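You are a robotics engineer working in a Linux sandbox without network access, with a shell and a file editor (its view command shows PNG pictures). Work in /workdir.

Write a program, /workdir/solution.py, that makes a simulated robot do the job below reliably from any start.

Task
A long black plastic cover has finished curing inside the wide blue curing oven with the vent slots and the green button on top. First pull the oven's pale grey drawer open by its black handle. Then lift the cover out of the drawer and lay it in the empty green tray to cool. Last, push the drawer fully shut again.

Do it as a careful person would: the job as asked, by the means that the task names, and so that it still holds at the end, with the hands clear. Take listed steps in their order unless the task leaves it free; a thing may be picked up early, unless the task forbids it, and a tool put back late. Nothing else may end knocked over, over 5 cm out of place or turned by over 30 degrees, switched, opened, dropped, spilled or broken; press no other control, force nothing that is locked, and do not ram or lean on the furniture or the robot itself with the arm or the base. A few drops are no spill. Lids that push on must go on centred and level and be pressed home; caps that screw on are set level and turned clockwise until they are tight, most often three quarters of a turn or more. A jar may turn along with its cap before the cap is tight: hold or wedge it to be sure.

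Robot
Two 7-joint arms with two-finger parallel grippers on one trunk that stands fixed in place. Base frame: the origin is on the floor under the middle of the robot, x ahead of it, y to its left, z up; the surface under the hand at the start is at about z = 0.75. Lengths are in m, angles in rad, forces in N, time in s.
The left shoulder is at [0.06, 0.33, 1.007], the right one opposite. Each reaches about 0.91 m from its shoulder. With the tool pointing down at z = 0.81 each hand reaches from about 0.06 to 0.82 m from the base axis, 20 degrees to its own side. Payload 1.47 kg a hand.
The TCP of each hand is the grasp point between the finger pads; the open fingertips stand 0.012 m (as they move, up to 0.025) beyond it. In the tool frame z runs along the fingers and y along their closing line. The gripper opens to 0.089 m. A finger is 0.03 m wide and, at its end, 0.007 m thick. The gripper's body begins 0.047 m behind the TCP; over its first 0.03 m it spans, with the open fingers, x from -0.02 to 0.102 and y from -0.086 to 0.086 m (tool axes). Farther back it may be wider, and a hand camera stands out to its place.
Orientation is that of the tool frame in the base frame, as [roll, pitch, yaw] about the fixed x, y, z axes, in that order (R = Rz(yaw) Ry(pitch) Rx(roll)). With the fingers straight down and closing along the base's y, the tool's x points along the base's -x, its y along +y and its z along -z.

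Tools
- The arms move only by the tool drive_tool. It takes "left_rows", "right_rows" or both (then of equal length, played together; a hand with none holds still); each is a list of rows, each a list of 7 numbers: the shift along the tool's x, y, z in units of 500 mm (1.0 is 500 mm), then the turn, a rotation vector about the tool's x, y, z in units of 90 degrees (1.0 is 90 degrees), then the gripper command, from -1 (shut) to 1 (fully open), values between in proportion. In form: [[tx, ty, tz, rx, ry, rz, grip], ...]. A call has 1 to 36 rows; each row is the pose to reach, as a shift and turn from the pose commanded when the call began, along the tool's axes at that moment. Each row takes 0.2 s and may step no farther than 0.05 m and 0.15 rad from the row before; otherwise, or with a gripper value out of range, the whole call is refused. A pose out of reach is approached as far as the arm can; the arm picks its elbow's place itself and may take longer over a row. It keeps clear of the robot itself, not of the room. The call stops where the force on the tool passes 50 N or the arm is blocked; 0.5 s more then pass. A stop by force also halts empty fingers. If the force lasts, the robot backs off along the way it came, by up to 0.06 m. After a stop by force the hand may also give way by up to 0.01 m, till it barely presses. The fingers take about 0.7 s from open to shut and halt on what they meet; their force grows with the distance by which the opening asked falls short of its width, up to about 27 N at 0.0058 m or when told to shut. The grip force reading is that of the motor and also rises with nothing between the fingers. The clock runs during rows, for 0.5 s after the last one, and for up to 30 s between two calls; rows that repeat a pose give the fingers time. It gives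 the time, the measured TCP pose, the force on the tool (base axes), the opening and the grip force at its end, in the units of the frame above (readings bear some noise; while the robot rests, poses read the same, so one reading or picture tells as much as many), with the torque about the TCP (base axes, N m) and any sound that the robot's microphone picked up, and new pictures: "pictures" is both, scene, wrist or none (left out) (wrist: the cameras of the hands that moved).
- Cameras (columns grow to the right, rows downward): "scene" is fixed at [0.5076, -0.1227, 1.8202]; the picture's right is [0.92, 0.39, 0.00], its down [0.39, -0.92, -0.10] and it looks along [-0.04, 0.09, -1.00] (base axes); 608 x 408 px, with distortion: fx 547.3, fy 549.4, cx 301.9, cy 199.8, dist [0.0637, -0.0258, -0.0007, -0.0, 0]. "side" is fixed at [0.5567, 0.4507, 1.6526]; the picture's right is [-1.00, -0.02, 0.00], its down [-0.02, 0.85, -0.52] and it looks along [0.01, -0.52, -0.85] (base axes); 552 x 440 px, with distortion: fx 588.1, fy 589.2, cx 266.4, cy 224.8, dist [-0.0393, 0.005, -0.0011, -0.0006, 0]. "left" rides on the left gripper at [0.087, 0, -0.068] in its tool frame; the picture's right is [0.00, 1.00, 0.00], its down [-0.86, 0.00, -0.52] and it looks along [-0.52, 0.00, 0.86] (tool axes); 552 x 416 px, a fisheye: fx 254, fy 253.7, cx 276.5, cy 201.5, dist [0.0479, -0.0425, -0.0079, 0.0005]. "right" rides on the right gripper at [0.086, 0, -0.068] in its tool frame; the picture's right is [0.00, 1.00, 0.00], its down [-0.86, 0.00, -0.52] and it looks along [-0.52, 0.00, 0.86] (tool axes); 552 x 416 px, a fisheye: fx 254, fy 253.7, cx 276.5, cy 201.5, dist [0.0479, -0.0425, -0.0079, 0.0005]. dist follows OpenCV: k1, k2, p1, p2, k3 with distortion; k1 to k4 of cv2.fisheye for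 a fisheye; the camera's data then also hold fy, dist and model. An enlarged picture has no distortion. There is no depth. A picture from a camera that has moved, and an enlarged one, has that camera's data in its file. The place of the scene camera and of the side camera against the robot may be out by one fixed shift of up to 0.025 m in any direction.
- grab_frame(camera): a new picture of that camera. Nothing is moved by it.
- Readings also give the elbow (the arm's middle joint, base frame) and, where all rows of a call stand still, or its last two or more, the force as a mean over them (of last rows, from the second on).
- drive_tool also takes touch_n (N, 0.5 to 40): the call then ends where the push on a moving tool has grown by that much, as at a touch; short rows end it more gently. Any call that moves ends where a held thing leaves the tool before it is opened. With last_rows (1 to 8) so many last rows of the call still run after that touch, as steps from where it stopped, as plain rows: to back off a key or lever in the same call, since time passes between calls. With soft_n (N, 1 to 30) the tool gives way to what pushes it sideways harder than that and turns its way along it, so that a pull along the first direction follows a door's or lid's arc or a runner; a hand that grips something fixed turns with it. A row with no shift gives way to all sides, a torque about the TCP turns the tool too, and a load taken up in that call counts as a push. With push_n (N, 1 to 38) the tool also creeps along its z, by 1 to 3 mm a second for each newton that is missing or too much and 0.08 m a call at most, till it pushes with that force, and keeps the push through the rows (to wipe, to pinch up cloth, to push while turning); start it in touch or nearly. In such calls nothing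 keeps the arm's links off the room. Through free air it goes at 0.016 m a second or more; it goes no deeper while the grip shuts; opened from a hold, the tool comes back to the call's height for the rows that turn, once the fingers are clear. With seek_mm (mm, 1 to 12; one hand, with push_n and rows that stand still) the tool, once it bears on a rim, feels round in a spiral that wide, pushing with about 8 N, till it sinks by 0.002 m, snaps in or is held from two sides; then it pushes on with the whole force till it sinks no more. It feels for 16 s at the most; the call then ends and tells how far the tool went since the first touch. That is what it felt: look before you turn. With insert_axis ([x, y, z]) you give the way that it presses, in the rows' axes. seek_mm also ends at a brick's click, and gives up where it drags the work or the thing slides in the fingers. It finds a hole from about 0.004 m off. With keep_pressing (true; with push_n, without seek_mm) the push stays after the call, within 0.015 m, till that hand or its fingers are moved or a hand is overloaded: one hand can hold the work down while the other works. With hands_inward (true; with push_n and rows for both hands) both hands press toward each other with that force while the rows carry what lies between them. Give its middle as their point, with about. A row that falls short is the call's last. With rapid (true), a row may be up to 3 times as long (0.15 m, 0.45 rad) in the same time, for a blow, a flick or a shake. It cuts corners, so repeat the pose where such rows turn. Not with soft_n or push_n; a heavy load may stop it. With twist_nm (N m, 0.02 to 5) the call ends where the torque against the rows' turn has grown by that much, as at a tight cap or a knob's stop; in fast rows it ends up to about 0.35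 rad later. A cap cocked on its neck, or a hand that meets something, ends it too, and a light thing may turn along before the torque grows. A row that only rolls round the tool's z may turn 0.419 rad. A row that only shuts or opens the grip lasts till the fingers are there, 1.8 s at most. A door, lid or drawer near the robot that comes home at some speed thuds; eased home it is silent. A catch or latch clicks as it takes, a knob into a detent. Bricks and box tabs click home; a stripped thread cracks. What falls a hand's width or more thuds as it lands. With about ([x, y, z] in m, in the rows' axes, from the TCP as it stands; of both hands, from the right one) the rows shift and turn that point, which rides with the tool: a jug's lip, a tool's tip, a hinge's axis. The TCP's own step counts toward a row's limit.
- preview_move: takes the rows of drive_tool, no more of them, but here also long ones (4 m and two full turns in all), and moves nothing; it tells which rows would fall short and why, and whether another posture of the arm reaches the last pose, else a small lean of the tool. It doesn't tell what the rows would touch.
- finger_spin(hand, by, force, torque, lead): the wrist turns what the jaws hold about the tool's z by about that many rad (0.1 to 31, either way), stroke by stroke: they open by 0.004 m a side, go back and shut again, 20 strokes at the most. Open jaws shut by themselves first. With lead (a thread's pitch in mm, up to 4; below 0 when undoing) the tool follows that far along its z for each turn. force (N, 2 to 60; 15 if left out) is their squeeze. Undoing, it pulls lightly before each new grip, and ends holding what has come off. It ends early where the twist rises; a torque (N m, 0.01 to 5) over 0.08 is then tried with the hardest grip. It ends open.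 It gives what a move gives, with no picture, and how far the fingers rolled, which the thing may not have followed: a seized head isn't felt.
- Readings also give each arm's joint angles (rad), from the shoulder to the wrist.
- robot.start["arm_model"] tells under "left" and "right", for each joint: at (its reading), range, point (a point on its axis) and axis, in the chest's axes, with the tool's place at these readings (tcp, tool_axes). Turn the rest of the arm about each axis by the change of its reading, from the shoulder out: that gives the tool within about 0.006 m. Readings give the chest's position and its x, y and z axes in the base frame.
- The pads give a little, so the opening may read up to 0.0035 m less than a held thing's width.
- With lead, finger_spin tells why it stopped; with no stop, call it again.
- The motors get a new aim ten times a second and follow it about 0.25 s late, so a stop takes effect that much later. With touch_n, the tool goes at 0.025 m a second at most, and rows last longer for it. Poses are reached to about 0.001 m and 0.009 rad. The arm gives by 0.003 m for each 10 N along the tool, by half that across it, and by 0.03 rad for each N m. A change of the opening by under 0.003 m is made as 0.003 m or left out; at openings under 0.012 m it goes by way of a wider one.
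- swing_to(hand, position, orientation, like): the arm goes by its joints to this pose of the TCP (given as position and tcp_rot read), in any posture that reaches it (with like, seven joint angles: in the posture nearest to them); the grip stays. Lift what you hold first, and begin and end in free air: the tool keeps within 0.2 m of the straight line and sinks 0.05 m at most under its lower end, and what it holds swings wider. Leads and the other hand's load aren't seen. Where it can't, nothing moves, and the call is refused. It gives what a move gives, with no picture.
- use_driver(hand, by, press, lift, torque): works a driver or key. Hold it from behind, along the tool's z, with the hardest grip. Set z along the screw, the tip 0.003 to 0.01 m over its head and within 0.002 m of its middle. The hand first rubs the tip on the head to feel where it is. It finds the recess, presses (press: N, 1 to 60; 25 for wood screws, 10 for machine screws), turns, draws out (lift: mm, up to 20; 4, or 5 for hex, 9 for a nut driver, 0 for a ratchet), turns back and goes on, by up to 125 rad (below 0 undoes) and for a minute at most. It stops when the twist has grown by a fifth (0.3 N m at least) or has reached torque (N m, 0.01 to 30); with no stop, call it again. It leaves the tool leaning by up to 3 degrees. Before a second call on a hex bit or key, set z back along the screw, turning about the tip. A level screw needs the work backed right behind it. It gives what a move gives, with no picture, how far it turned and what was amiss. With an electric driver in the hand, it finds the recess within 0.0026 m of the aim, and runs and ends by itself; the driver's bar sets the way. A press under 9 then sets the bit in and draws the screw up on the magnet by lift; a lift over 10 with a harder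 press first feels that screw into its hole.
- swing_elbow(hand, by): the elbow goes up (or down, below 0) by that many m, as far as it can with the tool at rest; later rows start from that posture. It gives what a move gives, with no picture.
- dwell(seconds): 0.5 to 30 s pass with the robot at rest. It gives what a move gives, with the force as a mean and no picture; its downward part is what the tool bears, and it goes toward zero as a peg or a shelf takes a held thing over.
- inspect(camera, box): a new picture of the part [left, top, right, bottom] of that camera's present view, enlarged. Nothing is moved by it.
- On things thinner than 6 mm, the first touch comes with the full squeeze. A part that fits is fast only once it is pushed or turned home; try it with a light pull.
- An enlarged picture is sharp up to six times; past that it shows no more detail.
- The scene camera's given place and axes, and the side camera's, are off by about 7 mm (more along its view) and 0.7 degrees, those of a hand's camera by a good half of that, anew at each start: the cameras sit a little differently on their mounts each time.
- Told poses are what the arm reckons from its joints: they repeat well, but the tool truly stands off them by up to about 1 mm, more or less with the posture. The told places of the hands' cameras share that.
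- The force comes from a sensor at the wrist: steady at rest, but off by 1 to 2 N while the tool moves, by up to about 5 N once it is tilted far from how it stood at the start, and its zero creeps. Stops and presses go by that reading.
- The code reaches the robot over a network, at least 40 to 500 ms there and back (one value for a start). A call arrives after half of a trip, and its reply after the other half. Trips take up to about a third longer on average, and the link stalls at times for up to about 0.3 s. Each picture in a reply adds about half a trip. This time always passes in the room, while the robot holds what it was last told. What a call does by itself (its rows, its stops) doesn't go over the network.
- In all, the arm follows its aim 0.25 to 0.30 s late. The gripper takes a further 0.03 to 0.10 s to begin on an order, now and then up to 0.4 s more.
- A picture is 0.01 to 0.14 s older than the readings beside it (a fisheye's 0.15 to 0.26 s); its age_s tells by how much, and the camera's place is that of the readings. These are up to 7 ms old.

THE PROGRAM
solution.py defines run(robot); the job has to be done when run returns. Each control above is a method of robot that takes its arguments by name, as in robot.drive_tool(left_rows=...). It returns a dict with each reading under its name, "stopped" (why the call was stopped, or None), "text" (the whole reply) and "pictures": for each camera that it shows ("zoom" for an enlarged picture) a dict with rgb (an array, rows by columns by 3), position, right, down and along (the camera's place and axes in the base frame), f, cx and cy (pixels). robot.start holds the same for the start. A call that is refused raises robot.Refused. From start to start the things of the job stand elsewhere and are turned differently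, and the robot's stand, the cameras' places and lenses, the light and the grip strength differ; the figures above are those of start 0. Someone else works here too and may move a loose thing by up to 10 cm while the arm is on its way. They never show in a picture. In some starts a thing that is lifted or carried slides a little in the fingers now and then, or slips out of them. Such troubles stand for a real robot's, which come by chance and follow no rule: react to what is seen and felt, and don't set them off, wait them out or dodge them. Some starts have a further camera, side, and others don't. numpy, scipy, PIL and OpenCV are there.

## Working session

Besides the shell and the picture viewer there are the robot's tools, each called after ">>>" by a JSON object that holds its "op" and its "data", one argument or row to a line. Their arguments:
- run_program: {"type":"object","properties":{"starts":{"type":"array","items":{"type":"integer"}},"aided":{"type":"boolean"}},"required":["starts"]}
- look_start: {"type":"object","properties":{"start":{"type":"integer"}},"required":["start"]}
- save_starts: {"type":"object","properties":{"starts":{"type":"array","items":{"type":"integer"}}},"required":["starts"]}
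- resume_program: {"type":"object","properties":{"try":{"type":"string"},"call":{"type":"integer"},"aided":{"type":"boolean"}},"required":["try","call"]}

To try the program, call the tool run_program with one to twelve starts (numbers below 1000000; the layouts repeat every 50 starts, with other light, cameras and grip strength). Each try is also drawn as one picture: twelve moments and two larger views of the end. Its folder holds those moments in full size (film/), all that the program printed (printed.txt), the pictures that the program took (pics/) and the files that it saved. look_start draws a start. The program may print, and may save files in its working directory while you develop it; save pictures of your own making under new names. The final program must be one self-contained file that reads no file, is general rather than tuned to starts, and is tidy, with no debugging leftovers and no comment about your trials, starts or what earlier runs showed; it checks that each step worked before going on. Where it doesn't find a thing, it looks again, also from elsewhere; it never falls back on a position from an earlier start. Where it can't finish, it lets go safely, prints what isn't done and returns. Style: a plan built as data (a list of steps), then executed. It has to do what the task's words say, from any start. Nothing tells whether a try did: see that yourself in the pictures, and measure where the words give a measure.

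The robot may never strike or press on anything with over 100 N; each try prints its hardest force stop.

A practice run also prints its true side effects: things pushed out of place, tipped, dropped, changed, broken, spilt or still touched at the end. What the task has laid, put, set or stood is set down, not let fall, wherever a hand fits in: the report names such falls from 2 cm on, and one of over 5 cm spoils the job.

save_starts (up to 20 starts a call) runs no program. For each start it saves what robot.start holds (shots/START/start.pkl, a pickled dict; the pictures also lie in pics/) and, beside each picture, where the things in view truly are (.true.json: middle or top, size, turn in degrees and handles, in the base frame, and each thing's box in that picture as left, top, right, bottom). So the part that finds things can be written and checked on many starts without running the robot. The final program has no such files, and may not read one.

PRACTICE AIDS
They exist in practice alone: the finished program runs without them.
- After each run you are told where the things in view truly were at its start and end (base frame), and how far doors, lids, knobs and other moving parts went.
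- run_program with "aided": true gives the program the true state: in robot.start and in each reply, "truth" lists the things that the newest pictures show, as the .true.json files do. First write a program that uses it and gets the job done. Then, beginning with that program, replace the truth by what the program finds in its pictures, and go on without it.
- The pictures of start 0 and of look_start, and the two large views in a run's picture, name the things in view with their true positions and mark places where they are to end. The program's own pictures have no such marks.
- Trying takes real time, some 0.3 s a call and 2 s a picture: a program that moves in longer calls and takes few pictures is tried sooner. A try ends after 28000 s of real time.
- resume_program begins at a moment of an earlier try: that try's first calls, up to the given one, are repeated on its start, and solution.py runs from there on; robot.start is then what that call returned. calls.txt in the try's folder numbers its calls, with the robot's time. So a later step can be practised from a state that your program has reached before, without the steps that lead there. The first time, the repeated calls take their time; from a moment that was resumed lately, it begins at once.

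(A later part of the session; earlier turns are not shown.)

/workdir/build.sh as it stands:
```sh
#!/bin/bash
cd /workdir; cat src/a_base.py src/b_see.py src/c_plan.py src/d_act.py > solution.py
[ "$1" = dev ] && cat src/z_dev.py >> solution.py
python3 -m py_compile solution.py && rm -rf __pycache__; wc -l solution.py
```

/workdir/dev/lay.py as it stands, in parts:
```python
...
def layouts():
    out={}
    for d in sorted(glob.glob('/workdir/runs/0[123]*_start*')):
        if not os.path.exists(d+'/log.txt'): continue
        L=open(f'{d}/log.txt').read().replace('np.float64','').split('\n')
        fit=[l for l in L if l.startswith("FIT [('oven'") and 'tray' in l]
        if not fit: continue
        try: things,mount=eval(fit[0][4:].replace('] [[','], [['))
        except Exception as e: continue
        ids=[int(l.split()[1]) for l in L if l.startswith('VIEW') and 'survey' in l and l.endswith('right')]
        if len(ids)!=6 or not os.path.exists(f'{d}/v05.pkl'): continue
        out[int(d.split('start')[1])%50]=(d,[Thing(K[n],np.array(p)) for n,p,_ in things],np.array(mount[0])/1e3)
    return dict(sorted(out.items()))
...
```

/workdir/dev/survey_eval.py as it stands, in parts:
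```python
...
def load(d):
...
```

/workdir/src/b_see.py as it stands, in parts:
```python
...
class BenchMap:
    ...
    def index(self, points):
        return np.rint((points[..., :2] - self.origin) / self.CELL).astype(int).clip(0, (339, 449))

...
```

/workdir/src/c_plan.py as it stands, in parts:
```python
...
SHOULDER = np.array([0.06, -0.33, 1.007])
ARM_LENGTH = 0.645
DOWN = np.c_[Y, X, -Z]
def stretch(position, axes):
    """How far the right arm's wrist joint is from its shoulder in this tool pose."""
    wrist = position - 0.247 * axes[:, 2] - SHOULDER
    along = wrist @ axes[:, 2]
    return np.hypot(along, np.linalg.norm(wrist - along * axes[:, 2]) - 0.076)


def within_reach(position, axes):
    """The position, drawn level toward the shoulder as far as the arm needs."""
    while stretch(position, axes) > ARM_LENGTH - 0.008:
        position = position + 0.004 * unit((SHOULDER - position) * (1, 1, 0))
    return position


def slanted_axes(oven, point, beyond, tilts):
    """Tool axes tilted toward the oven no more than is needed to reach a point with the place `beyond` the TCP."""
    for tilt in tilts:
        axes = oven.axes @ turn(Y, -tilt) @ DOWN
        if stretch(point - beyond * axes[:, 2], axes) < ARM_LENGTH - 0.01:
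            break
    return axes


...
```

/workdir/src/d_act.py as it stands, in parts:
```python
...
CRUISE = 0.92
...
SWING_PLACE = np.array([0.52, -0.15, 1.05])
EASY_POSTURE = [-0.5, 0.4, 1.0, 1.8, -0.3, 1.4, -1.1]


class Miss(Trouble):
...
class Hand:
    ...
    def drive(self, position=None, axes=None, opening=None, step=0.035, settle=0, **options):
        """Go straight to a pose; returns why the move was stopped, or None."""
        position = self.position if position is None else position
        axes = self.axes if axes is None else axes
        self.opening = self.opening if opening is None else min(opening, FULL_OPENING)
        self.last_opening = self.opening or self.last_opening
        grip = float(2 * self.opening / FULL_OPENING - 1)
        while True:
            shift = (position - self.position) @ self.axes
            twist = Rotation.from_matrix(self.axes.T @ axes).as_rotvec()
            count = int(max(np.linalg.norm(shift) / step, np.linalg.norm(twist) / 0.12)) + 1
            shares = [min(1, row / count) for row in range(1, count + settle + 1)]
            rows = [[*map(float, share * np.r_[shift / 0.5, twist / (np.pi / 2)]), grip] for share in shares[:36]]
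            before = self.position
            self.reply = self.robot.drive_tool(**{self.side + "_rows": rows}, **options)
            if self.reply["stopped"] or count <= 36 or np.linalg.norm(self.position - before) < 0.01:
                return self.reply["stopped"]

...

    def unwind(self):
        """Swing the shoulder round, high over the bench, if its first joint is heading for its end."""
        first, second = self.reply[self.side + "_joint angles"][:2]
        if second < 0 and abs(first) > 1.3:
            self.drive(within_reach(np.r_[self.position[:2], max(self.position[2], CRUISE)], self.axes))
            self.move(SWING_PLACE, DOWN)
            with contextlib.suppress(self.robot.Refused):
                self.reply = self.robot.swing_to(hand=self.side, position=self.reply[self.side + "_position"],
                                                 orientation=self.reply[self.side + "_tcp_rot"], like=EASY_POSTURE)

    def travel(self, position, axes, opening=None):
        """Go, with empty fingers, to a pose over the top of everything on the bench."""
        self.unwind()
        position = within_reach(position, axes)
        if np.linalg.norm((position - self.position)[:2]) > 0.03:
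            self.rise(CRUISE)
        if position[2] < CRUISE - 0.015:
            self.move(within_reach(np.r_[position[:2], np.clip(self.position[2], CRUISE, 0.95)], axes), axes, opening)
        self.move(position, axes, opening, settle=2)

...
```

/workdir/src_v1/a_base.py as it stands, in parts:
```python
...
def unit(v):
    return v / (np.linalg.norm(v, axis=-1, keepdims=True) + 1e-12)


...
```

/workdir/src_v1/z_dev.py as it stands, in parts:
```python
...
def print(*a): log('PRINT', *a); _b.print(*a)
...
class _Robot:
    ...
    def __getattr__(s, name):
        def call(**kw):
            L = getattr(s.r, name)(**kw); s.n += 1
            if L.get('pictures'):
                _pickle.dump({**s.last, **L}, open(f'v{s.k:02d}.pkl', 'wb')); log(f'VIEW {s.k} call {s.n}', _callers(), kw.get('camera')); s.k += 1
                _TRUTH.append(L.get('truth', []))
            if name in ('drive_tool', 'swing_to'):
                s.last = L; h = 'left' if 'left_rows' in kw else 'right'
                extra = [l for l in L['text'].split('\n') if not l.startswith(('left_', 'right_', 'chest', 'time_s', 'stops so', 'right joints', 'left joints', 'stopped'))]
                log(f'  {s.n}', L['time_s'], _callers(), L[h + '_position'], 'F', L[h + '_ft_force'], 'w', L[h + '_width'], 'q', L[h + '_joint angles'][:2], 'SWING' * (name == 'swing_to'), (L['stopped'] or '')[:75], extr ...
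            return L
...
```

>>> {"op": "run_program", "data": {
  "starts": [235,385,435],
  "aided": true
}}

```text
start 235: the program ran to its end; ended at 439 s after 237 calls; force stops 0; side effects: none; picture: runs/033_start235/film.png
truly, at the start (base frame, m): curing box drawer middle [0.938, -0.02, 0.784], slid to 0.0 (shut 0.0, open 0.17); green pass tray top [0.502, 0.15, 0.754], turned 0.0 degrees; driver board middle [0.534, -0.14, 0.762], turned -88.0 degrees; green pass tray middle [0.502, 0.15, 0.765], turned 0.0 degrees; lamp head middle [0.712, -0.1, 0.778], turned -82.0 degrees; lamp head middle [0.722, -0.175, 0.778], turned -100.0 degrees; sponge middle [0.687, 0.005, 0.765]; board brush middle [0.692, 0.13, 0.767], turned -90.0 degrees; white-dot hub bearing middle [0.74, 0.315, 0.775], slid to 0.0 (shut 0.0, open 0.007); white-dot spindle hub middle [0.74, 0.315, 0.761], turned -90.0 degrees
truly, at the end (base frame, m): curing box drawer middle [0.938, -0.02, 0.784], slid to -0.0 (shut 0.0, open 0.17); black yoke cover middle [0.499, 0.149, 0.765], turned -91.0 degrees; green pass tray top [0.502, 0.15, 0.754], turned 0.0 degrees; driver board middle [0.534, -0.14, 0.762], turned -88.0 degrees; lamp head middle [0.625, 0.545, 0.778], turned -84.0 degrees; lamp head middle [0.62, 0.615, 0.778], turned -84.0 degrees; lamp head middle [0.715, 0.535, 0.778], turned -87.0 degrees; red-dot hub bearing middle [0.74, 0.435, 0.775], slid to 0.0 (shut 0.0, open 0.007); lamp head middle [0.722, -0.175, 0.778], turned -100.0 degrees; motor lead middle [0.435, -0.588, 0.764]; yellow-dot hub bearing middle [0.745, 0.375, 0.775], slid to 0.0 (shut 0.0, open 0.007); red-dot spindle hub middle [0.74, 0.435, 0.761], turned -90.0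 degrees; lamp head middle [0.71, 0.61, 0.778], turned -101.0 degrees; yellow-dot spindle hub middle [0.745, 0.375, 0.761], turned -90.0 degrees; white-dot hub bearing middle [0.74, 0.315, 0.775], slid to 0.0 (shut 0.0, open 0.007); white connector middle [0.345, -0.586, 0.753], turned 178.0 degrees
truly, parts that move: curing box drawer slides from 0 (shut) to 170 (open) mm: 0 at the start, 0 to 155.1 on the way, -0 at the end; white-dot hub bearing slides from 0 (shut) to 7 (open) mm: 0 at the start, 0 to 0 on the way, 0 at the end; curing box start button slides from 0 (shut) to 4 (open) mm: -0 at the start, -0 to -0 on the way, -0 at the end; press ram slides from 0 (shut) to 50 (open) mm: 0 at the start, 0 to 0 on the way, 0 at the end; yellow-dot hub bearing slides from 0 (shut) to 7 (open) mm: 0 at the start, 0 to 0 on the way, 0 at the end; red-dot hub bearing slides from 0 (shut) to 7 (open) mm: 0 at the start, 0 to 0 on the way, 0 at the end
put the pad back: the pad needs another grip for the rest of the way
put the pad back: the pad needs another grip for the rest of the way

start 385: the program ran to its end; ended at 376 s after 208 calls; force stops 0; side effects: none; picture: runs/033_start385/film.png
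truly, at the start (base frame, m): curing box drawer middle [0.938, -0.02, 0.784], slid to 0.0 (shut 0.0, open 0.17); black yoke cover middle [0.954, 0.033, 0.78], turned -89.0 degrees; green pass tray top [0.502, 0.15, 0.754], turned 0.0 degrees; lamp head middle [0.722, -0.175, 0.778], turned -100.0 degrees; driver board middle [0.534, -0.14, 0.762], turned -88.0 degrees; lamp head middle [0.712, -0.1, 0.778], turned -82.0 degrees; green pass tray middle [0.502, 0.15, 0.765], turned 0.0 degrees; sponge middle [0.687, 0.005, 0.765]; curing box start button middle [0.94, -0.14, 0.88], slid to -0.0 (shut 0.0, open 0.004); board brush middle [0.692, 0.13, 0.767], turned -90.0 degrees; motor lead middle [0.435, -0.588, 0.764]; white-dot hub bearing middle [0.74, 0.315, 0.775], slid to 0.0 (shut 0.0, open 0.007)
truly, at the end (base frame, m): curing box drawer middle [0.938, -0.02, 0.784], slid to -0.0 (shut 0.0, open 0.17); black yoke cover middle [0.499, 0.154, 0.765], turned -90.0 degrees; green pass tray top [0.502, 0.15, 0.754], turned 0.0 degrees; driver board middle [0.534, -0.14, 0.762], turned -88.0 degrees; lamp head middle [0.625, 0.545, 0.778], turned -84.0 degrees; lamp head middle [0.715, 0.535, 0.778], turned -87.0 degrees; red-dot hub bearing middle [0.74, 0.435, 0.775], slid to 0.0 (shut 0.0, open 0.007); lamp head middle [0.722, -0.176, 0.778], turned -100.0 degrees; motor lead middle [0.435, -0.588, 0.764]; yellow-dot hub bearing middle [0.745, 0.375, 0.775], slid to 0.0 (shut 0.0, open 0.007); red-dot spindle hub middle [0.74, 0.435, 0.761], turned -90.0 degrees; yellow-dot spindle hub middle [0.745, 0.375, 0.761], turned -90.0 degrees; white-dot hub bearing middle [0.74, 0.315, 0.775], slid to 0.0 (shut 0.0, open 0.007); white connector middle [0.345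, -0.586, 0.753], turned 178.0 degrees; lamp head middle [0.712, -0.101, 0.778], turned -82.0 degrees; white-dot spindle hub middle [0.74, 0.315, 0.761], turned -90.0 degrees
truly, parts that move: curing box drawer slides from 0 (shut) to 170 (open) mm: 0 at the start, 0 to 155.1 on the way, -0 at the end; curing box start button slides from 0 (shut) to 4 (open) mm: -0 at the start, -0 to -0 on the way, -0 at the end; white-dot hub bearing slides from 0 (shut) to 7 (open) mm: 0 at the start, 0 to 0 on the way, 0 at the end; press ram slides from 0 (shut) to 50 (open) mm: 0 at the start, 0 to 0 on the way, 0 at the end; yellow-dot hub bearing slides from 0 (shut) to 7 (open) mm: 0 at the start, 0 to 0 on the way, 0 at the end; red-dot hub bearing slides from 0 (shut) to 7 (open) mm: 0 at the start, 0 to 0 on the way, 0 at the end
put the pad back: the pad needs another grip for the rest of the way

start 435: the program ran to its end; ended at 268 s after 180 calls; force stops 0; side effects: esd brush was pushed out of place; picture: runs/033_start435/film.png
truly, at the start (base frame, m): curing box drawer middle [0.938, -0.02, 0.784], slid to 0.0 (shut 0.0, open 0.17); green pass tray top [0.502, 0.15, 0.754], turned 0.0 degrees; driver board middle [0.534, -0.14, 0.762], turned -88.0 degrees; green pass tray middle [0.502, 0.15, 0.765], turned 0.0 degrees; lamp head middle [0.712, -0.1, 0.778], turned -82.0 degrees; lamp head middle [0.722, -0.175, 0.778], turned -100.0 degrees; sponge middle [0.687, 0.005, 0.765]; board brush middle [0.692, 0.13, 0.767], turned -90.0 degrees; white-dot hub bearing middle [0.74, 0.315, 0.775], slid to 0.0 (shut 0.0, open 0.007); white-dot spindle hub middle [0.74, 0.315, 0.761], turned -90.0 degrees; alcohol pad middle [0.758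, 0.1, 0.757], turned -90.0 degrees
truly, at the end (base frame, m): curing box drawer middle [0.938, -0.02, 0.784], slid to 0.0 (shut 0.0, open 0.17); black yoke cover middle [0.954, 0.033, 0.78], turned -89.0 degrees; green pass tray top [0.502, 0.15, 0.754], turned 0.0 degrees; lamp head middle [0.722, -0.175, 0.778], turned -100.0 degrees; curing box start button middle [0.94, -0.14, 0.88], slid to -0.0 (shut 0.0, open 0.004); lamp head middle [0.712, -0.1, 0.778], turned -82.0 degrees; driver board middle [0.534, -0.14, 0.762], turned -88.0 degrees; lamp head middle [0.625, 0.545, 0.778], turned -84.0 degrees; sponge middle [0.687, 0.005, 0.765]; lamp head middle [0.62, 0.615, 0.778], turned -84.0 degrees; lamp head middle [0.715, 0.535, 0.778], turned -87.0 degrees; red-dot hub bearing middle [0.74, 0.435, 0.775], slid to 0.0 (shut 0.0, open 0.007); yellow-dot hub bearing middle [0.745, 0.375, 0.775], slid to 0.0 (shut 0.0, open 0.007); red-dot spindle hub middle [0.74, 0.435, 0.761], turned -90.0 degrees; lamp head middle [0.71, 0.61, 0.778], turned -101.0 degrees; yellow-dot spindle hub middle [0.745, 0.375, 0.761], turned -90.0 degrees
truly, parts that move: curing box drawer slides from 0 (shut) to 170 (open) mm: 0 at the start, 0 to 0 on the way, 0 at the end; white-dot hub bearing slides from 0 (shut) to 7 (open) mm: 0 at the start, 0 to 0 on the way, 0 at the end; curing box start button slides from 0 (shut) to 4 (open) mm: -0 at the start, -0 to -0 on the way, -0 at the end; press ram slides from 0 (shut) to 50 (open) mm: 0 at the start, 0 to 0 on the way, 0 at the end; yellow-dot hub bearing slides from 0 (shut) to 7 (open) mm: 0 at the start, 0 to 0 on the way, 0 at the end; red-dot hub bearing slides from 0 (shut) to 7 (open) mm: 0 at the start, 0 to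 0 on the way, 0 at the end
set the pad aside: the hand did not get where it was sent
set the pad aside: the hand did not get where it was sent
set the pad aside: the hand did not get where it was sent
set the pad aside: the hand did not get where it was sent
set the pad aside: the hand did not get where it was sent
set the pad aside: the hand did not get where it was sent
set the pad aside: the hand did not get where it was sent
Not done: set the pad aside
set the lamp head aside: the hand did not get where it was sent
set the lamp head aside: the hand did not get where it was sent
set the lamp head aside: the hand did not get where it was sent
set the lamp head aside: the hand did not get where it was sent
set the lamp head aside: the hand did not get where it was sent
set the lamp head aside: the hand did not get where it was sent
set the lamp head aside: the hand did not get where it was sent
Not done: set the lamp head aside
set the lamp head aside: the hand did not get where it was sent
set the lamp head aside: the hand did not get where it was sent
set the lamp head aside: the hand did not get where it was sent
set the lamp head aside: the hand did not get where it was sent
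set the lamp head aside: the hand did not get where it was sent
set the lamp head aside: the hand did not get where it was sent
set the lamp head aside: the hand did not get where it was sent
Not done: set the lamp head aside
pull the drawer open: the hand did not get where it was sent
pull the drawer open: the hand did not get where it was sent
pull the drawer open: the hand did not get where it was sent
pull the drawer open: the hand did not get where it was sent
Not done: pull the drawer open
Not done: lay the cover in the green tray
Not done: push the drawer shut
Not done: look again at the things by the drawer
Not done: put the lamp head back
Not done: put the lamp head back
Not done: put the pad back
Not done: put the brush back
Not done: take the hand clear
```

```bash
cd /workdir && awk '/GRIP.*width=0.036,/{c++} c>=1' runs/033_start435/log.txt | sed -n '1,42p' | sed -E "s/np.float64//g; s/stopped in row ([0-9]+) \(right hand\): the force on the tool changed by as much as/TOUCH/; s/, /,/g" | cut -c1-330; sed -n '30,42p' runs/033_start435/calls.txt | cut -c1-200
```

```text
GRIP Grip(spot=((0.0),0),width=0.036,opening=(0.048),depth=0.0020000000000000018,lean=30,cant=0.0,bias=-0.0029999999999999996,heading=0) (0.641,0.0077) 0.3s
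  19 53.1 set_aside/take/look_from/travel/move [0.6683,0.1266,0.9508] F [1.2,-1.8,-0.4] w 0.0888 q [0.19,1.061]   
  20 54.7 set_aside/take/look_from/travel/move [0.674,0.1321,0.8898] F [0.9,-1.5,-0.3] w 0.0888 q [0.182,1.157]   
VIEW 7 call 21 set_aside/take/look_from/view right
SEARCH set_aside/take/sight brush 1  [(0.93,1)] 0.2s
FIT [('brush',[0.693,0.1311,-0.0062],[1.0,1.1,-0.4])] []
  22 56.4 set_aside/take/move [0.6808,0.1248,0.8912] F [0.7,-1.7,-0.2] w 0.0484 q [0.188,1.176]   
  23 58.2 set_aside/take/move [0.6901,0.1318,0.8305] F [0.8,-1.6,-0.5] w 0.0484 q [0.255,1.312]   
  24 61.1 set_aside/take/feel [0.69,0.1323,0.7805] F [1.0,-1.6,-0.2] w 0.0484 q [0.26,1.384]   
  25 62.7 set_aside/take/move [0.6902,0.1321,0.7807] F [0.7,-1.7,-0.1] w 0.036 q [0.26,1.382]   
ROUTE brush [[0.69,0.131],[0.66,0.122],[0.629,0.113]] 0.012
  26 63.9 set_aside/carry_to/carry/move [0.6899,0.1319,0.792] F [0.8,-1.6,-0.8] w 0.036 q [0.248,1.356]   
  27 65.0 set_aside/carry_to/carry/move [0.6599,0.1227,0.793] F [1.2,-2.0,-0.8] w 0.036 q [0.11,1.206]   
  28 66.2 set_aside/carry_to/carry/move [0.6294,0.1125,0.792] F [1.1,-2.0,-0.8] w 0.036 q [0.03,1.11]   
  29 67.9 set_aside/carry_to/set_down/feel [0.6299,0.1141,0.7806] F [0.6,-1.6,0.0] w 0.036 q [0.021,1.147]  TOUCH  
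  30 69.4 set_aside/carry_to/set_down/move [0.6287,0.1143,0.7806] F [1.0,-1.8,-0.3] w 0.0448 q [0.021,1.143]   
  31 71.8 set_aside/carry_to/set_down/move [0.6295,0.1134,0.8904] F [0.9,-1.7,-0.8] w 0.0448 q [-0.009,0.977]   
  32 73.5 set_aside/carry_to/move [0.6292,0.1139,0.8905] F [1.0,-1.6,-0.5] w 0.0888 q [-0.009,0.977]   
VIEW 8 call 33 set_aside/carry_to/view right
SEARCH set_aside/carry_to/sight brush 1  [(0.94,0)] 0.4s
FIT [('brush',[0.6298,0.1129,-0.0018],[0.8,0.9,-0.1])] []
GRIP Grip(spot=((0.0026449047106269744),-0.015),width=0.06,opening=(0.08328980942125394),depth=0.002,lean=45,cant=0.0,bias=0.0,heading=-10) (0.642,0.0073) 0.4s
  34 75.7 set_aside/take/look_from/travel/rise/move [0.6293,0.1142,0.9204] F [1.0,-1.7,-0.2] w 0.0888 q [-0.007,0.942]   
  35 77.3 set_aside/take/look_from/travel/move [0.743,0.0801,0.9205] F [1.3,-2.1,-0.2] w 0.0888 q [-0.007,1.194]   
  36 78.6 set_aside/take/look_from/travel/move [0.7428,0.0821,0.886] F [1.2,-2.0,-0.3] w 0.0888 q [-0.009,1.23]   
VIEW 9 call 37 set_aside/take/look_from/view right
SEARCH set_aside/take/sight pad 1  [(0.9,2)] 0.1s
FIT [('pad',[0.7596,0.1011,-0.0015],[1.6,1.1,-0.1])] []
  38 80.3 set_aside/take/move [0.7557,0.0798,0.8874] F [1.2,-2.0,-0.3] w 0.084 q [0.045,1.283]   
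  39 82.0 set_aside/take/move [0.7591,0.081,0.8277] F [1.2,-2.1,-0.3] w 0.084 q [0.084,1.398]   
  40 85.0 set_aside/take/feel [0.7589,0.0817,0.7777] F [1.3,-2.1,-0.2] w 0.084 q [0.117,1.487]   
  41 87.0 set_aside/take/move [0.7592,0.0814,0.7788] F [-0.8,-3.1,3.0] w 0.0612 q [0.122,1.489]   
ROUTE pad [[0.76,0.101],[0.76,0.123],[0.699,0.123]] 0.012
  42 88.2 set_aside/carry_to/carry/move [0.7578,0.082,0.7871] F [1.2,-2.4,-1.8] w 0.0612 q [0.108,1.468]   
  43 89.9 set_aside/carry_to/carry/move [0.7582,0.1018,0.7892] F [1.4,-2.1,-1.7] w 0.0612 q [0.26,1.59]   
  44 91.1 set_aside/carry_to/carry/move [0.7381,0.1044,0.79] F [1.2,-2.1,-1.7] w 0.0612 q [0.487,1.698]   ['right hand out of reach,approached as far as the arm can: row 2 (row 2: joint 4 at its end (1 is at the shoulder); short by 0.018 m and 0.0 rad)']
PRINT set the pad aside: the hand did not get where it was sent
  45 92.7 let_go [0.7384,0.1041,0.79] F [1.2,-2.1,-1.7] w 0.0612 q [0.485,1.698]   
  46 94.4 let_go/feel [0.7391,0.1042,0.7789] F [1.7,-1.9,-0.2] w 0.0608 q [0.476,1.71]  TOUCH  
  47 96.2 let_go [0.7391,0.1043,0.7789] F [1.3,-2.2,-0.3] w 0.0832 q [0.476,1.71]   
  48 98.9 let_go [0.7384,0.104,0.9199] F [1.1,-2.2,-0.2] w 0.0832 q [0.473,1.501]   
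  49 101.1 set_aside/find_again/look_down/look_from/travel/move [0.7134,-0.0505,0.9799] F [0.5,-1.2,-0.2] w 0.0888 q [0.312,1.278]   
30 69.4 s drive_tool
31 71.8 s drive_tool
32 73.5 s drive_tool
33 73.8 s grab_frame
34 75.7 s drive_tool
35 77.3 s drive_tool
36 78.6 s drive_tool
37 78.9 s grab_frame
38 80.3 s drive_tool
39 82.0 s drive_tool
40 85.0 s drive_tool
41 87.0 s drive_tool
42 88.2 s drive_tool
```

View /workdir/runs/033_start435/film.png

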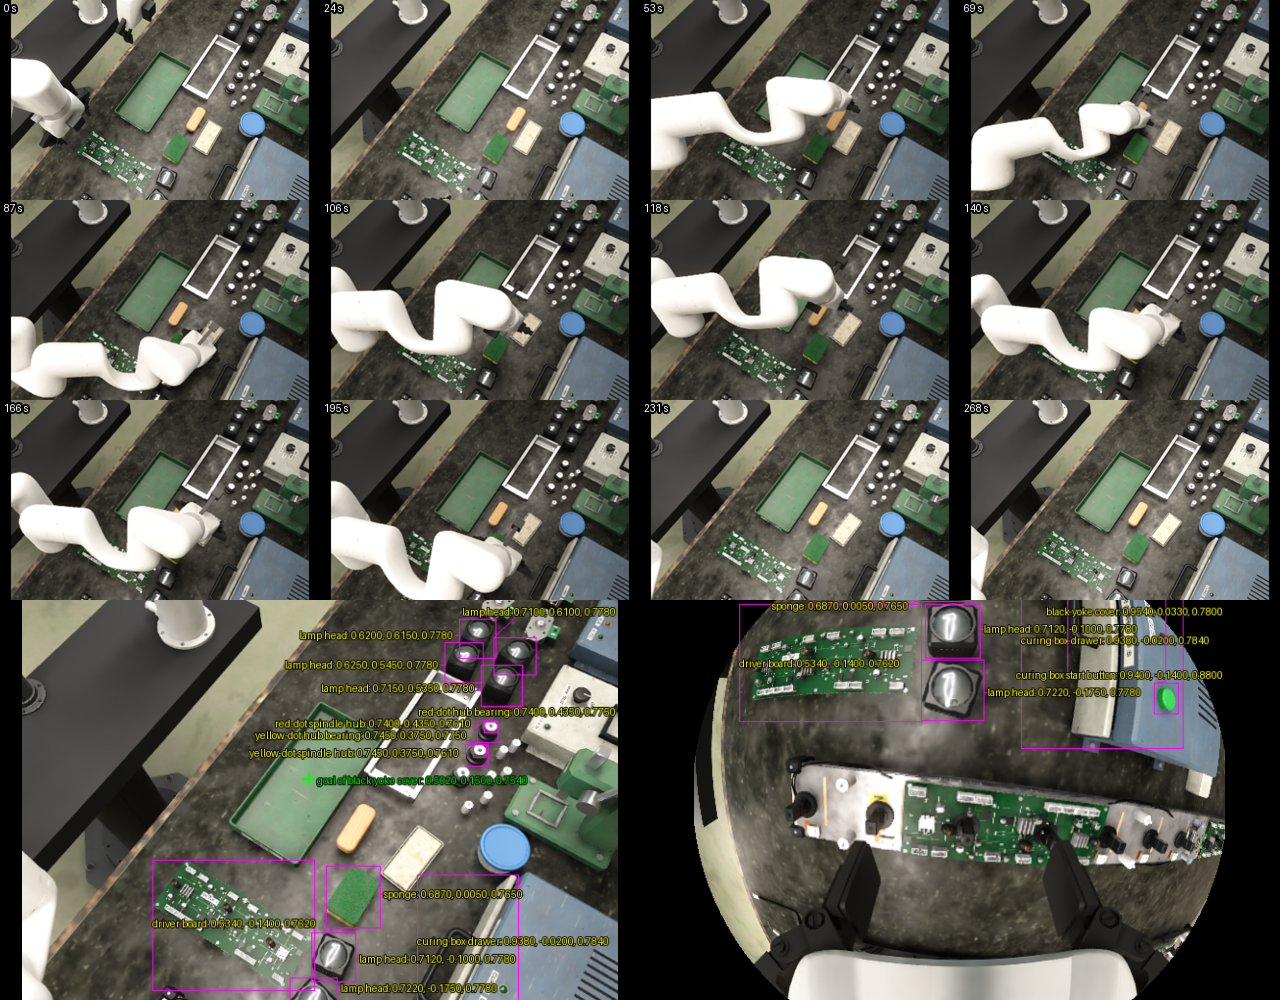

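```bash
cd /workdir && cat > dev/tmp.py <<'E'
import sys; sys.path.insert(0,'/workdir/dev')
from lay import *
np.set_printoptions(precision=3,suppress=True,linewidth=200)
def st(r):
    return stretch(np.array(r['right_position']),Rotation.from_euler('xyz',r['right_tcp_rot']).as_matrix())
for k in range(5,16):
    r=pickle.load(open(f'runs/033_start435/v{k:02d}.pkl','rb')); print(k,round(st(r),3),r['right_joint angles'],r['right_elbow'])
r=pickle.load(open('shots/0/start.pkl','rb'))
print([j['range'] for j in r['arm_model']['right']['joints']] if 'joints' in r['arm_model']['right'] else r['arm_model']['right'])
rows=[]
for f in glob.glob('runs/0[23]*/v*.pkl')[::3]:
    r=pickle.load(open(f,'rb'))
    if 'right_joint angles' in r and st(r)>0.62: rows.append((st(r),r['right_joint angles'][3],f))
rows.sort(key=lambda e:e[1])
print(len(rows)); print([(round(float(a),3),b) for a,b,f in rows[::max(1,len(rows)//25)]]); print([(round(float(a),3),b,f[5:-4]) for a,b,f in rows if b>2.55])
E
python3 dev/tmp.py; grep -c "out of reach" runs/0[23]*/log.txt | grep -v ':0' | sed 's/runs.//; s/.log.txt//' | tr '\n' ' '
```

```text
5 0.637 [0.047, 0.977, 0.799, 0.782, -0.34, 1.374, -1.035] [0.321, -0.2801, 1.1411]
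6 0.636 [0.045, 0.976, 0.799, 0.785, -0.339, 1.372, -1.033] [0.321, -0.2801, 1.1411]
7 0.632 [0.182, 1.157, 0.846, 0.855, -0.354, 1.023, -0.92] [0.331, -0.24, 1.0931]
8 0.584 [-0.009, 0.977, 0.901, 1.292, -0.346, 0.836, -0.873] [0.3209, -0.2909, 1.1441]
9 0.624 [-0.009, 1.23, 0.935, 0.948, -0.236, 0.759, -1.023] [0.347, -0.2898, 1.075]
10 0.636 [0.312, 1.278, 1.049, 0.007, -0.712, 1.733, -1.171] [0.3199, -0.198, 1.067]
11 0.634 [0.569, 1.295, 1.044, -0.031, -0.754, 1.67, -0.972] [0.279, -0.1361, 1.062]
12 0.636 [0.459, 1.285, 1.042, 0.002, -0.731, 1.688, -1.045] [0.299, -0.1622, 1.064]
13 0.636 [0.312, 1.278, 1.054, 0.002, -0.717, 1.74, -1.178] [0.3199, -0.198, 1.067]
14 0.636 [0.55, 1.286, 1.047, 0.003, -0.752, 1.66, -0.96] [0.2819, -0.14, 1.0641]
15 0.635 [0.464, 1.288, 1.04, -0.019, -0.731, 1.7, -1.052] [0.298, -0.1601, 1.0629]
{'at': [-1.43449, 0.53686, 1.78216, 1.87605, -0.5318, 1.41441, -2.66721], 'range': [[-3.05433, 3.05433], [-2.02458, 2.05949], [-3.05433, 3.05433], [-0.05236, 3.15905], [-3.05433, 3.05433], [-1.65806, 3.10669], [-3.05433, 3.05433]], 'point': [[0.06, -0.33, 0.0], [0.06, -0.33, 0.0], [0.0804, -0.4785, 0.2518], [0.1299, -0.4621, 0.2574], [0.4583, -0.3384, 0.27], [0.4583, -0.3384, 0.27], [0.5261, -0.3039, 0.173]], 'axis': [[0.0, 0.0, 1.0], [0.9907, 0.1359, 0.0], [0.0695, -0.5068, 0.8593], [-0.322, 0.8039, 0.5001], [0.8797, 0.4493, -0.1559], [-0.455, 0.8905, -0.0008], [0.0003, -0.0008, -1.0]], 'slides': [False, False, False, False, False, False, False], 'tcp': [0.5261, -0.3041, 0.0232], 'tool_axes': [[-1.0, 0.002, -0.0003], [0.002, 1.0, -0.0008], [0.0003, -0.0008, -1.0]]}
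125
[(0.634, -0.037), (0.636, -0.003), (0.635, 0.756), (0.637, 0.777), (0.637, 0.784), (0.636, 0.792), (0.636, 0.796), (0.636, 0.801), (0.635, 0.806), (0.636, 0.81), (0.635, 0.817), (0.633, 0.824), (0.634, 0.831), (0.633, 0.841), (0.632, 0.845), (0.63, 0.864), (0.63, 0.883), (0.629, 0.89), (0.627, 0.904), (0.626, 0.918), (0.623, 0.939), (0.624, 0.956), (0.622, 0.962), (0.622, 0.969), (0.622, 0.976)]
[]
020_start77:1 023_start127:2 023_start75:7 033_start435:25 
```

```bash
cd /workdir && python3 - <<'E'
p='src/c_plan.py'; s=open(p).read()
old=s[s.index('def within_reach('):s.index('def slanted_axes(')]
new='''def within_reach(position, axes, spare=0.008):
    """The position, drawn level toward the shoulder as far as the arm needs."""
    while stretch(position, axes) > ARM_LENGTH - spare:
        position = position + 0.002 * unit((SHOULDER - position) * (1, 1, 0))
    return position


'''
s=s.replace(old,new)
open(p,'w').write(s)
p='src/d_act.py'; s=open(p).read()
s=s.replace('''        """Go straight to a pose; returns why the move was stopped, or None."""
        position = self.position if position is None else position
        axes = self.axes if axes is None else axes
''','''        """Go straight to a pose, but never to full stretch; returns why the move was stopped, or None."""
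        position = self.position if position is None else position
        axes = self.axes if axes is None else axes
        if self.side == "right":
            position = within_reach(position, axes, 0.001)
''')
old=s[s.index('    def unwind(self):'):s.index('    def travel(self')]
new='''    def unwind(self):
        """Swing the arm, high over the bench, to an easy posture if its shoulder or its elbow is heading for its end."""
        first, second, _, elbow = self.reply[self.side + "_joint angles"][:4]
        if second < 0 and abs(first) > 1.3 or elbow < STRAIGHT_ELBOW:
            self.drive(within_reach(np.r_[self.position[:2], max(self.position[2], CRUISE)], self.axes))
            self.drive(SWING_PLACE, DOWN)
            with contextlib.suppress(self.robot.Refused):
                self.reply = self.robot.swing_to(hand=self.side, position=SWING_PLACE.tolist(), like=EASY_POSTURE,
                                                 orientation=Rotation.from_matrix(DOWN).as_euler("xyz").tolist())

'''
s=s.replace(old,new)
s=s.replace('''EASY_POSTURE = [-0.5, 0.4, 1.0, 1.8, -0.3, 1.4, -1.1]
''','''EASY_POSTURE = [-0.5, 0.4, 1.0, 1.8, -0.3, 1.4, -1.1]
STRAIGHT_ELBOW = 0.4
''')
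open(p,'w').write(s)
p='src/z_dev.py'; s=open(p).read()
s=s.replace("L[h + '_joint angles'][:2]","L[h + '_joint angles'][:4]")
open(p,'w').write(s)
E
./build.sh dev
```

```text
1281 solution.py
```

>>> {"op": "resume_program", "data": {
  "try": "033_start435",
  "call": 48,
  "aided": true
}}

```text
start 435: the program ran to its end; ended at 405 s after 158 calls; force stops 0; side effects: esd brush was pushed out of place; picture: runs/034_start435/film.png
truly, at the start (base frame, m): curing box drawer middle [0.938, -0.02, 0.784], slid to 0.0 (shut 0.0, open 0.17); green pass tray top [0.502, 0.15, 0.754], turned 0.0 degrees; driver board middle [0.534, -0.14, 0.762], turned -88.0 degrees; green pass tray middle [0.502, 0.15, 0.765], turned 0.0 degrees; lamp head middle [0.712, -0.1, 0.778], turned -82.0 degrees; lamp head middle [0.722, -0.175, 0.778], turned -100.0 degrees; sponge middle [0.687, 0.005, 0.765]; board brush middle [0.692, 0.13, 0.767], turned -90.0 degrees; white-dot hub bearing middle [0.74, 0.315, 0.775], slid to 0.0 (shut 0.0, open 0.007); white-dot spindle hub middle [0.74, 0.315, 0.761], turned -90.0 degrees; alcohol pad middle [0.758, 0.1, 0.757], turned -90.0 degrees
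truly, at the end (base frame, m): curing box drawer middle [0.938, -0.02, 0.784], slid to -0.0 (shut 0.0, open 0.17); black yoke cover middle [0.504, 0.15, 0.765], turned -89.0 degrees; green pass tray top [0.502, 0.15, 0.754], turned 0.0 degrees; driver board middle [0.534, -0.14, 0.762], turned -88.0 degrees; lamp head middle [0.625, 0.545, 0.778], turned -84.0 degrees; lamp head middle [0.62, 0.615, 0.778], turned -84.0 degrees; lamp head middle [0.715, 0.535, 0.778], turned -87.0 degrees; red-dot hub bearing middle [0.74, 0.435, 0.775], slid to 0.0 (shut 0.0, open 0.007); lamp head middle [0.722, -0.178, 0.778], turned -100.0 degrees; motor lead middle [0.435, -0.588, 0.764]; yellow-dot hub bearing middle [0.745, 0.375, 0.775], slid to 0.0 (shut 0.0, open 0.007); red-dot spindle hub middle [0.74, 0.435, 0.761], turned -90.0 degrees; lamp head middle [0.71, 0.61, 0.778], turned -101.0 degrees; yellow-dot spindle hub middle [0.745, 0.375, 0.761], turned -90.0 degrees; white-dot hub bearing middle [0.74, 0.315, 0.775], slid to 0.0 (shut 0.0, open 0.007); white connector middle [0.345, -0.586, 0.753], turned 178.0 degrees
truly, parts that move: curing box drawer slides from 0 (shut) to 170 (open) mm: 0 at the start, 0 to 157.1 on the way, -0 at the end; white-dot hub bearing slides from 0 (shut) to 7 (open) mm: 0 at the start, 0 to 0 on the way, 0 at the end; curing box start button slides from 0 (shut) to 4 (open) mm: -0 at the start, -0 to -0 on the way, -0 at the end; press ram slides from 0 (shut) to 50 (open) mm: 0 at the start, 0 to 0 on the way, 0 at the end; yellow-dot hub bearing slides from 0 (shut) to 7 (open) mm: 0 at the start, 0 to 0 on the way, 0 at the end; red-dot hub bearing slides from 0 (shut) to 7 (open) mm: 0 at the start, 0 to 0 on the way, 0 at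 the end
```

```bash
cd /workdir && head -8 runs/034_start435/log.txt | cut -c1-260
```

```text
  1 101.2 survey [0.3806, 0.4496, 1.1009] F [1.2, -1.3, -0.6] w 0.0888 q [0.115, 0.168, -1.08, 1.841]   
  2 102.2 survey/find_oven/look_from/travel/unwind [0.7383, 0.1042, 0.9198] F [1.3, -2.2, -0.3] w 0.0888 q [0.473, 1.501, 1.175, -0.058]   
  3 103.1 survey/find_oven/look_from/travel/unwind [0.7372, 0.1027, 0.9222] F [1.3, -2.1, -0.1] w 0.0888 q [0.475, 1.496, 1.171, -0.066]   ['right hand out of reach, approached as far as the arm can: row 1 (row 1: joint 4 at its end (1 is at the shoulder); sho
  4 106.2 survey/find_oven/look_from/travel/unwind [0.5201, -0.1504, 1.0493] F [-0.1, 0.0, 0.1] w 0.0888 q [-0.639, 0.089, 1.054, 1.751] SWING  
  5 110.2 survey/find_oven/look_from/travel/move [0.579, -0.0693, 1.0207] F [-0.1, 0.2, 1.0] w 0.0888 q [-0.623, 0.178, 1.218, 1.948]   
VIEW 0 call 6 survey/find_oven/look_from/view right
SEARCH survey/find_oven oven 1  [(0.7, 1)] 0.5s
  7 113.7 survey/find_oven/look_from/travel/move [0.7627, -0.0198, 0.9192] F [0.0, 0.1, 1.0] w 0.0888 q [0.003, 0.874, 0.721, 1.299]   
```

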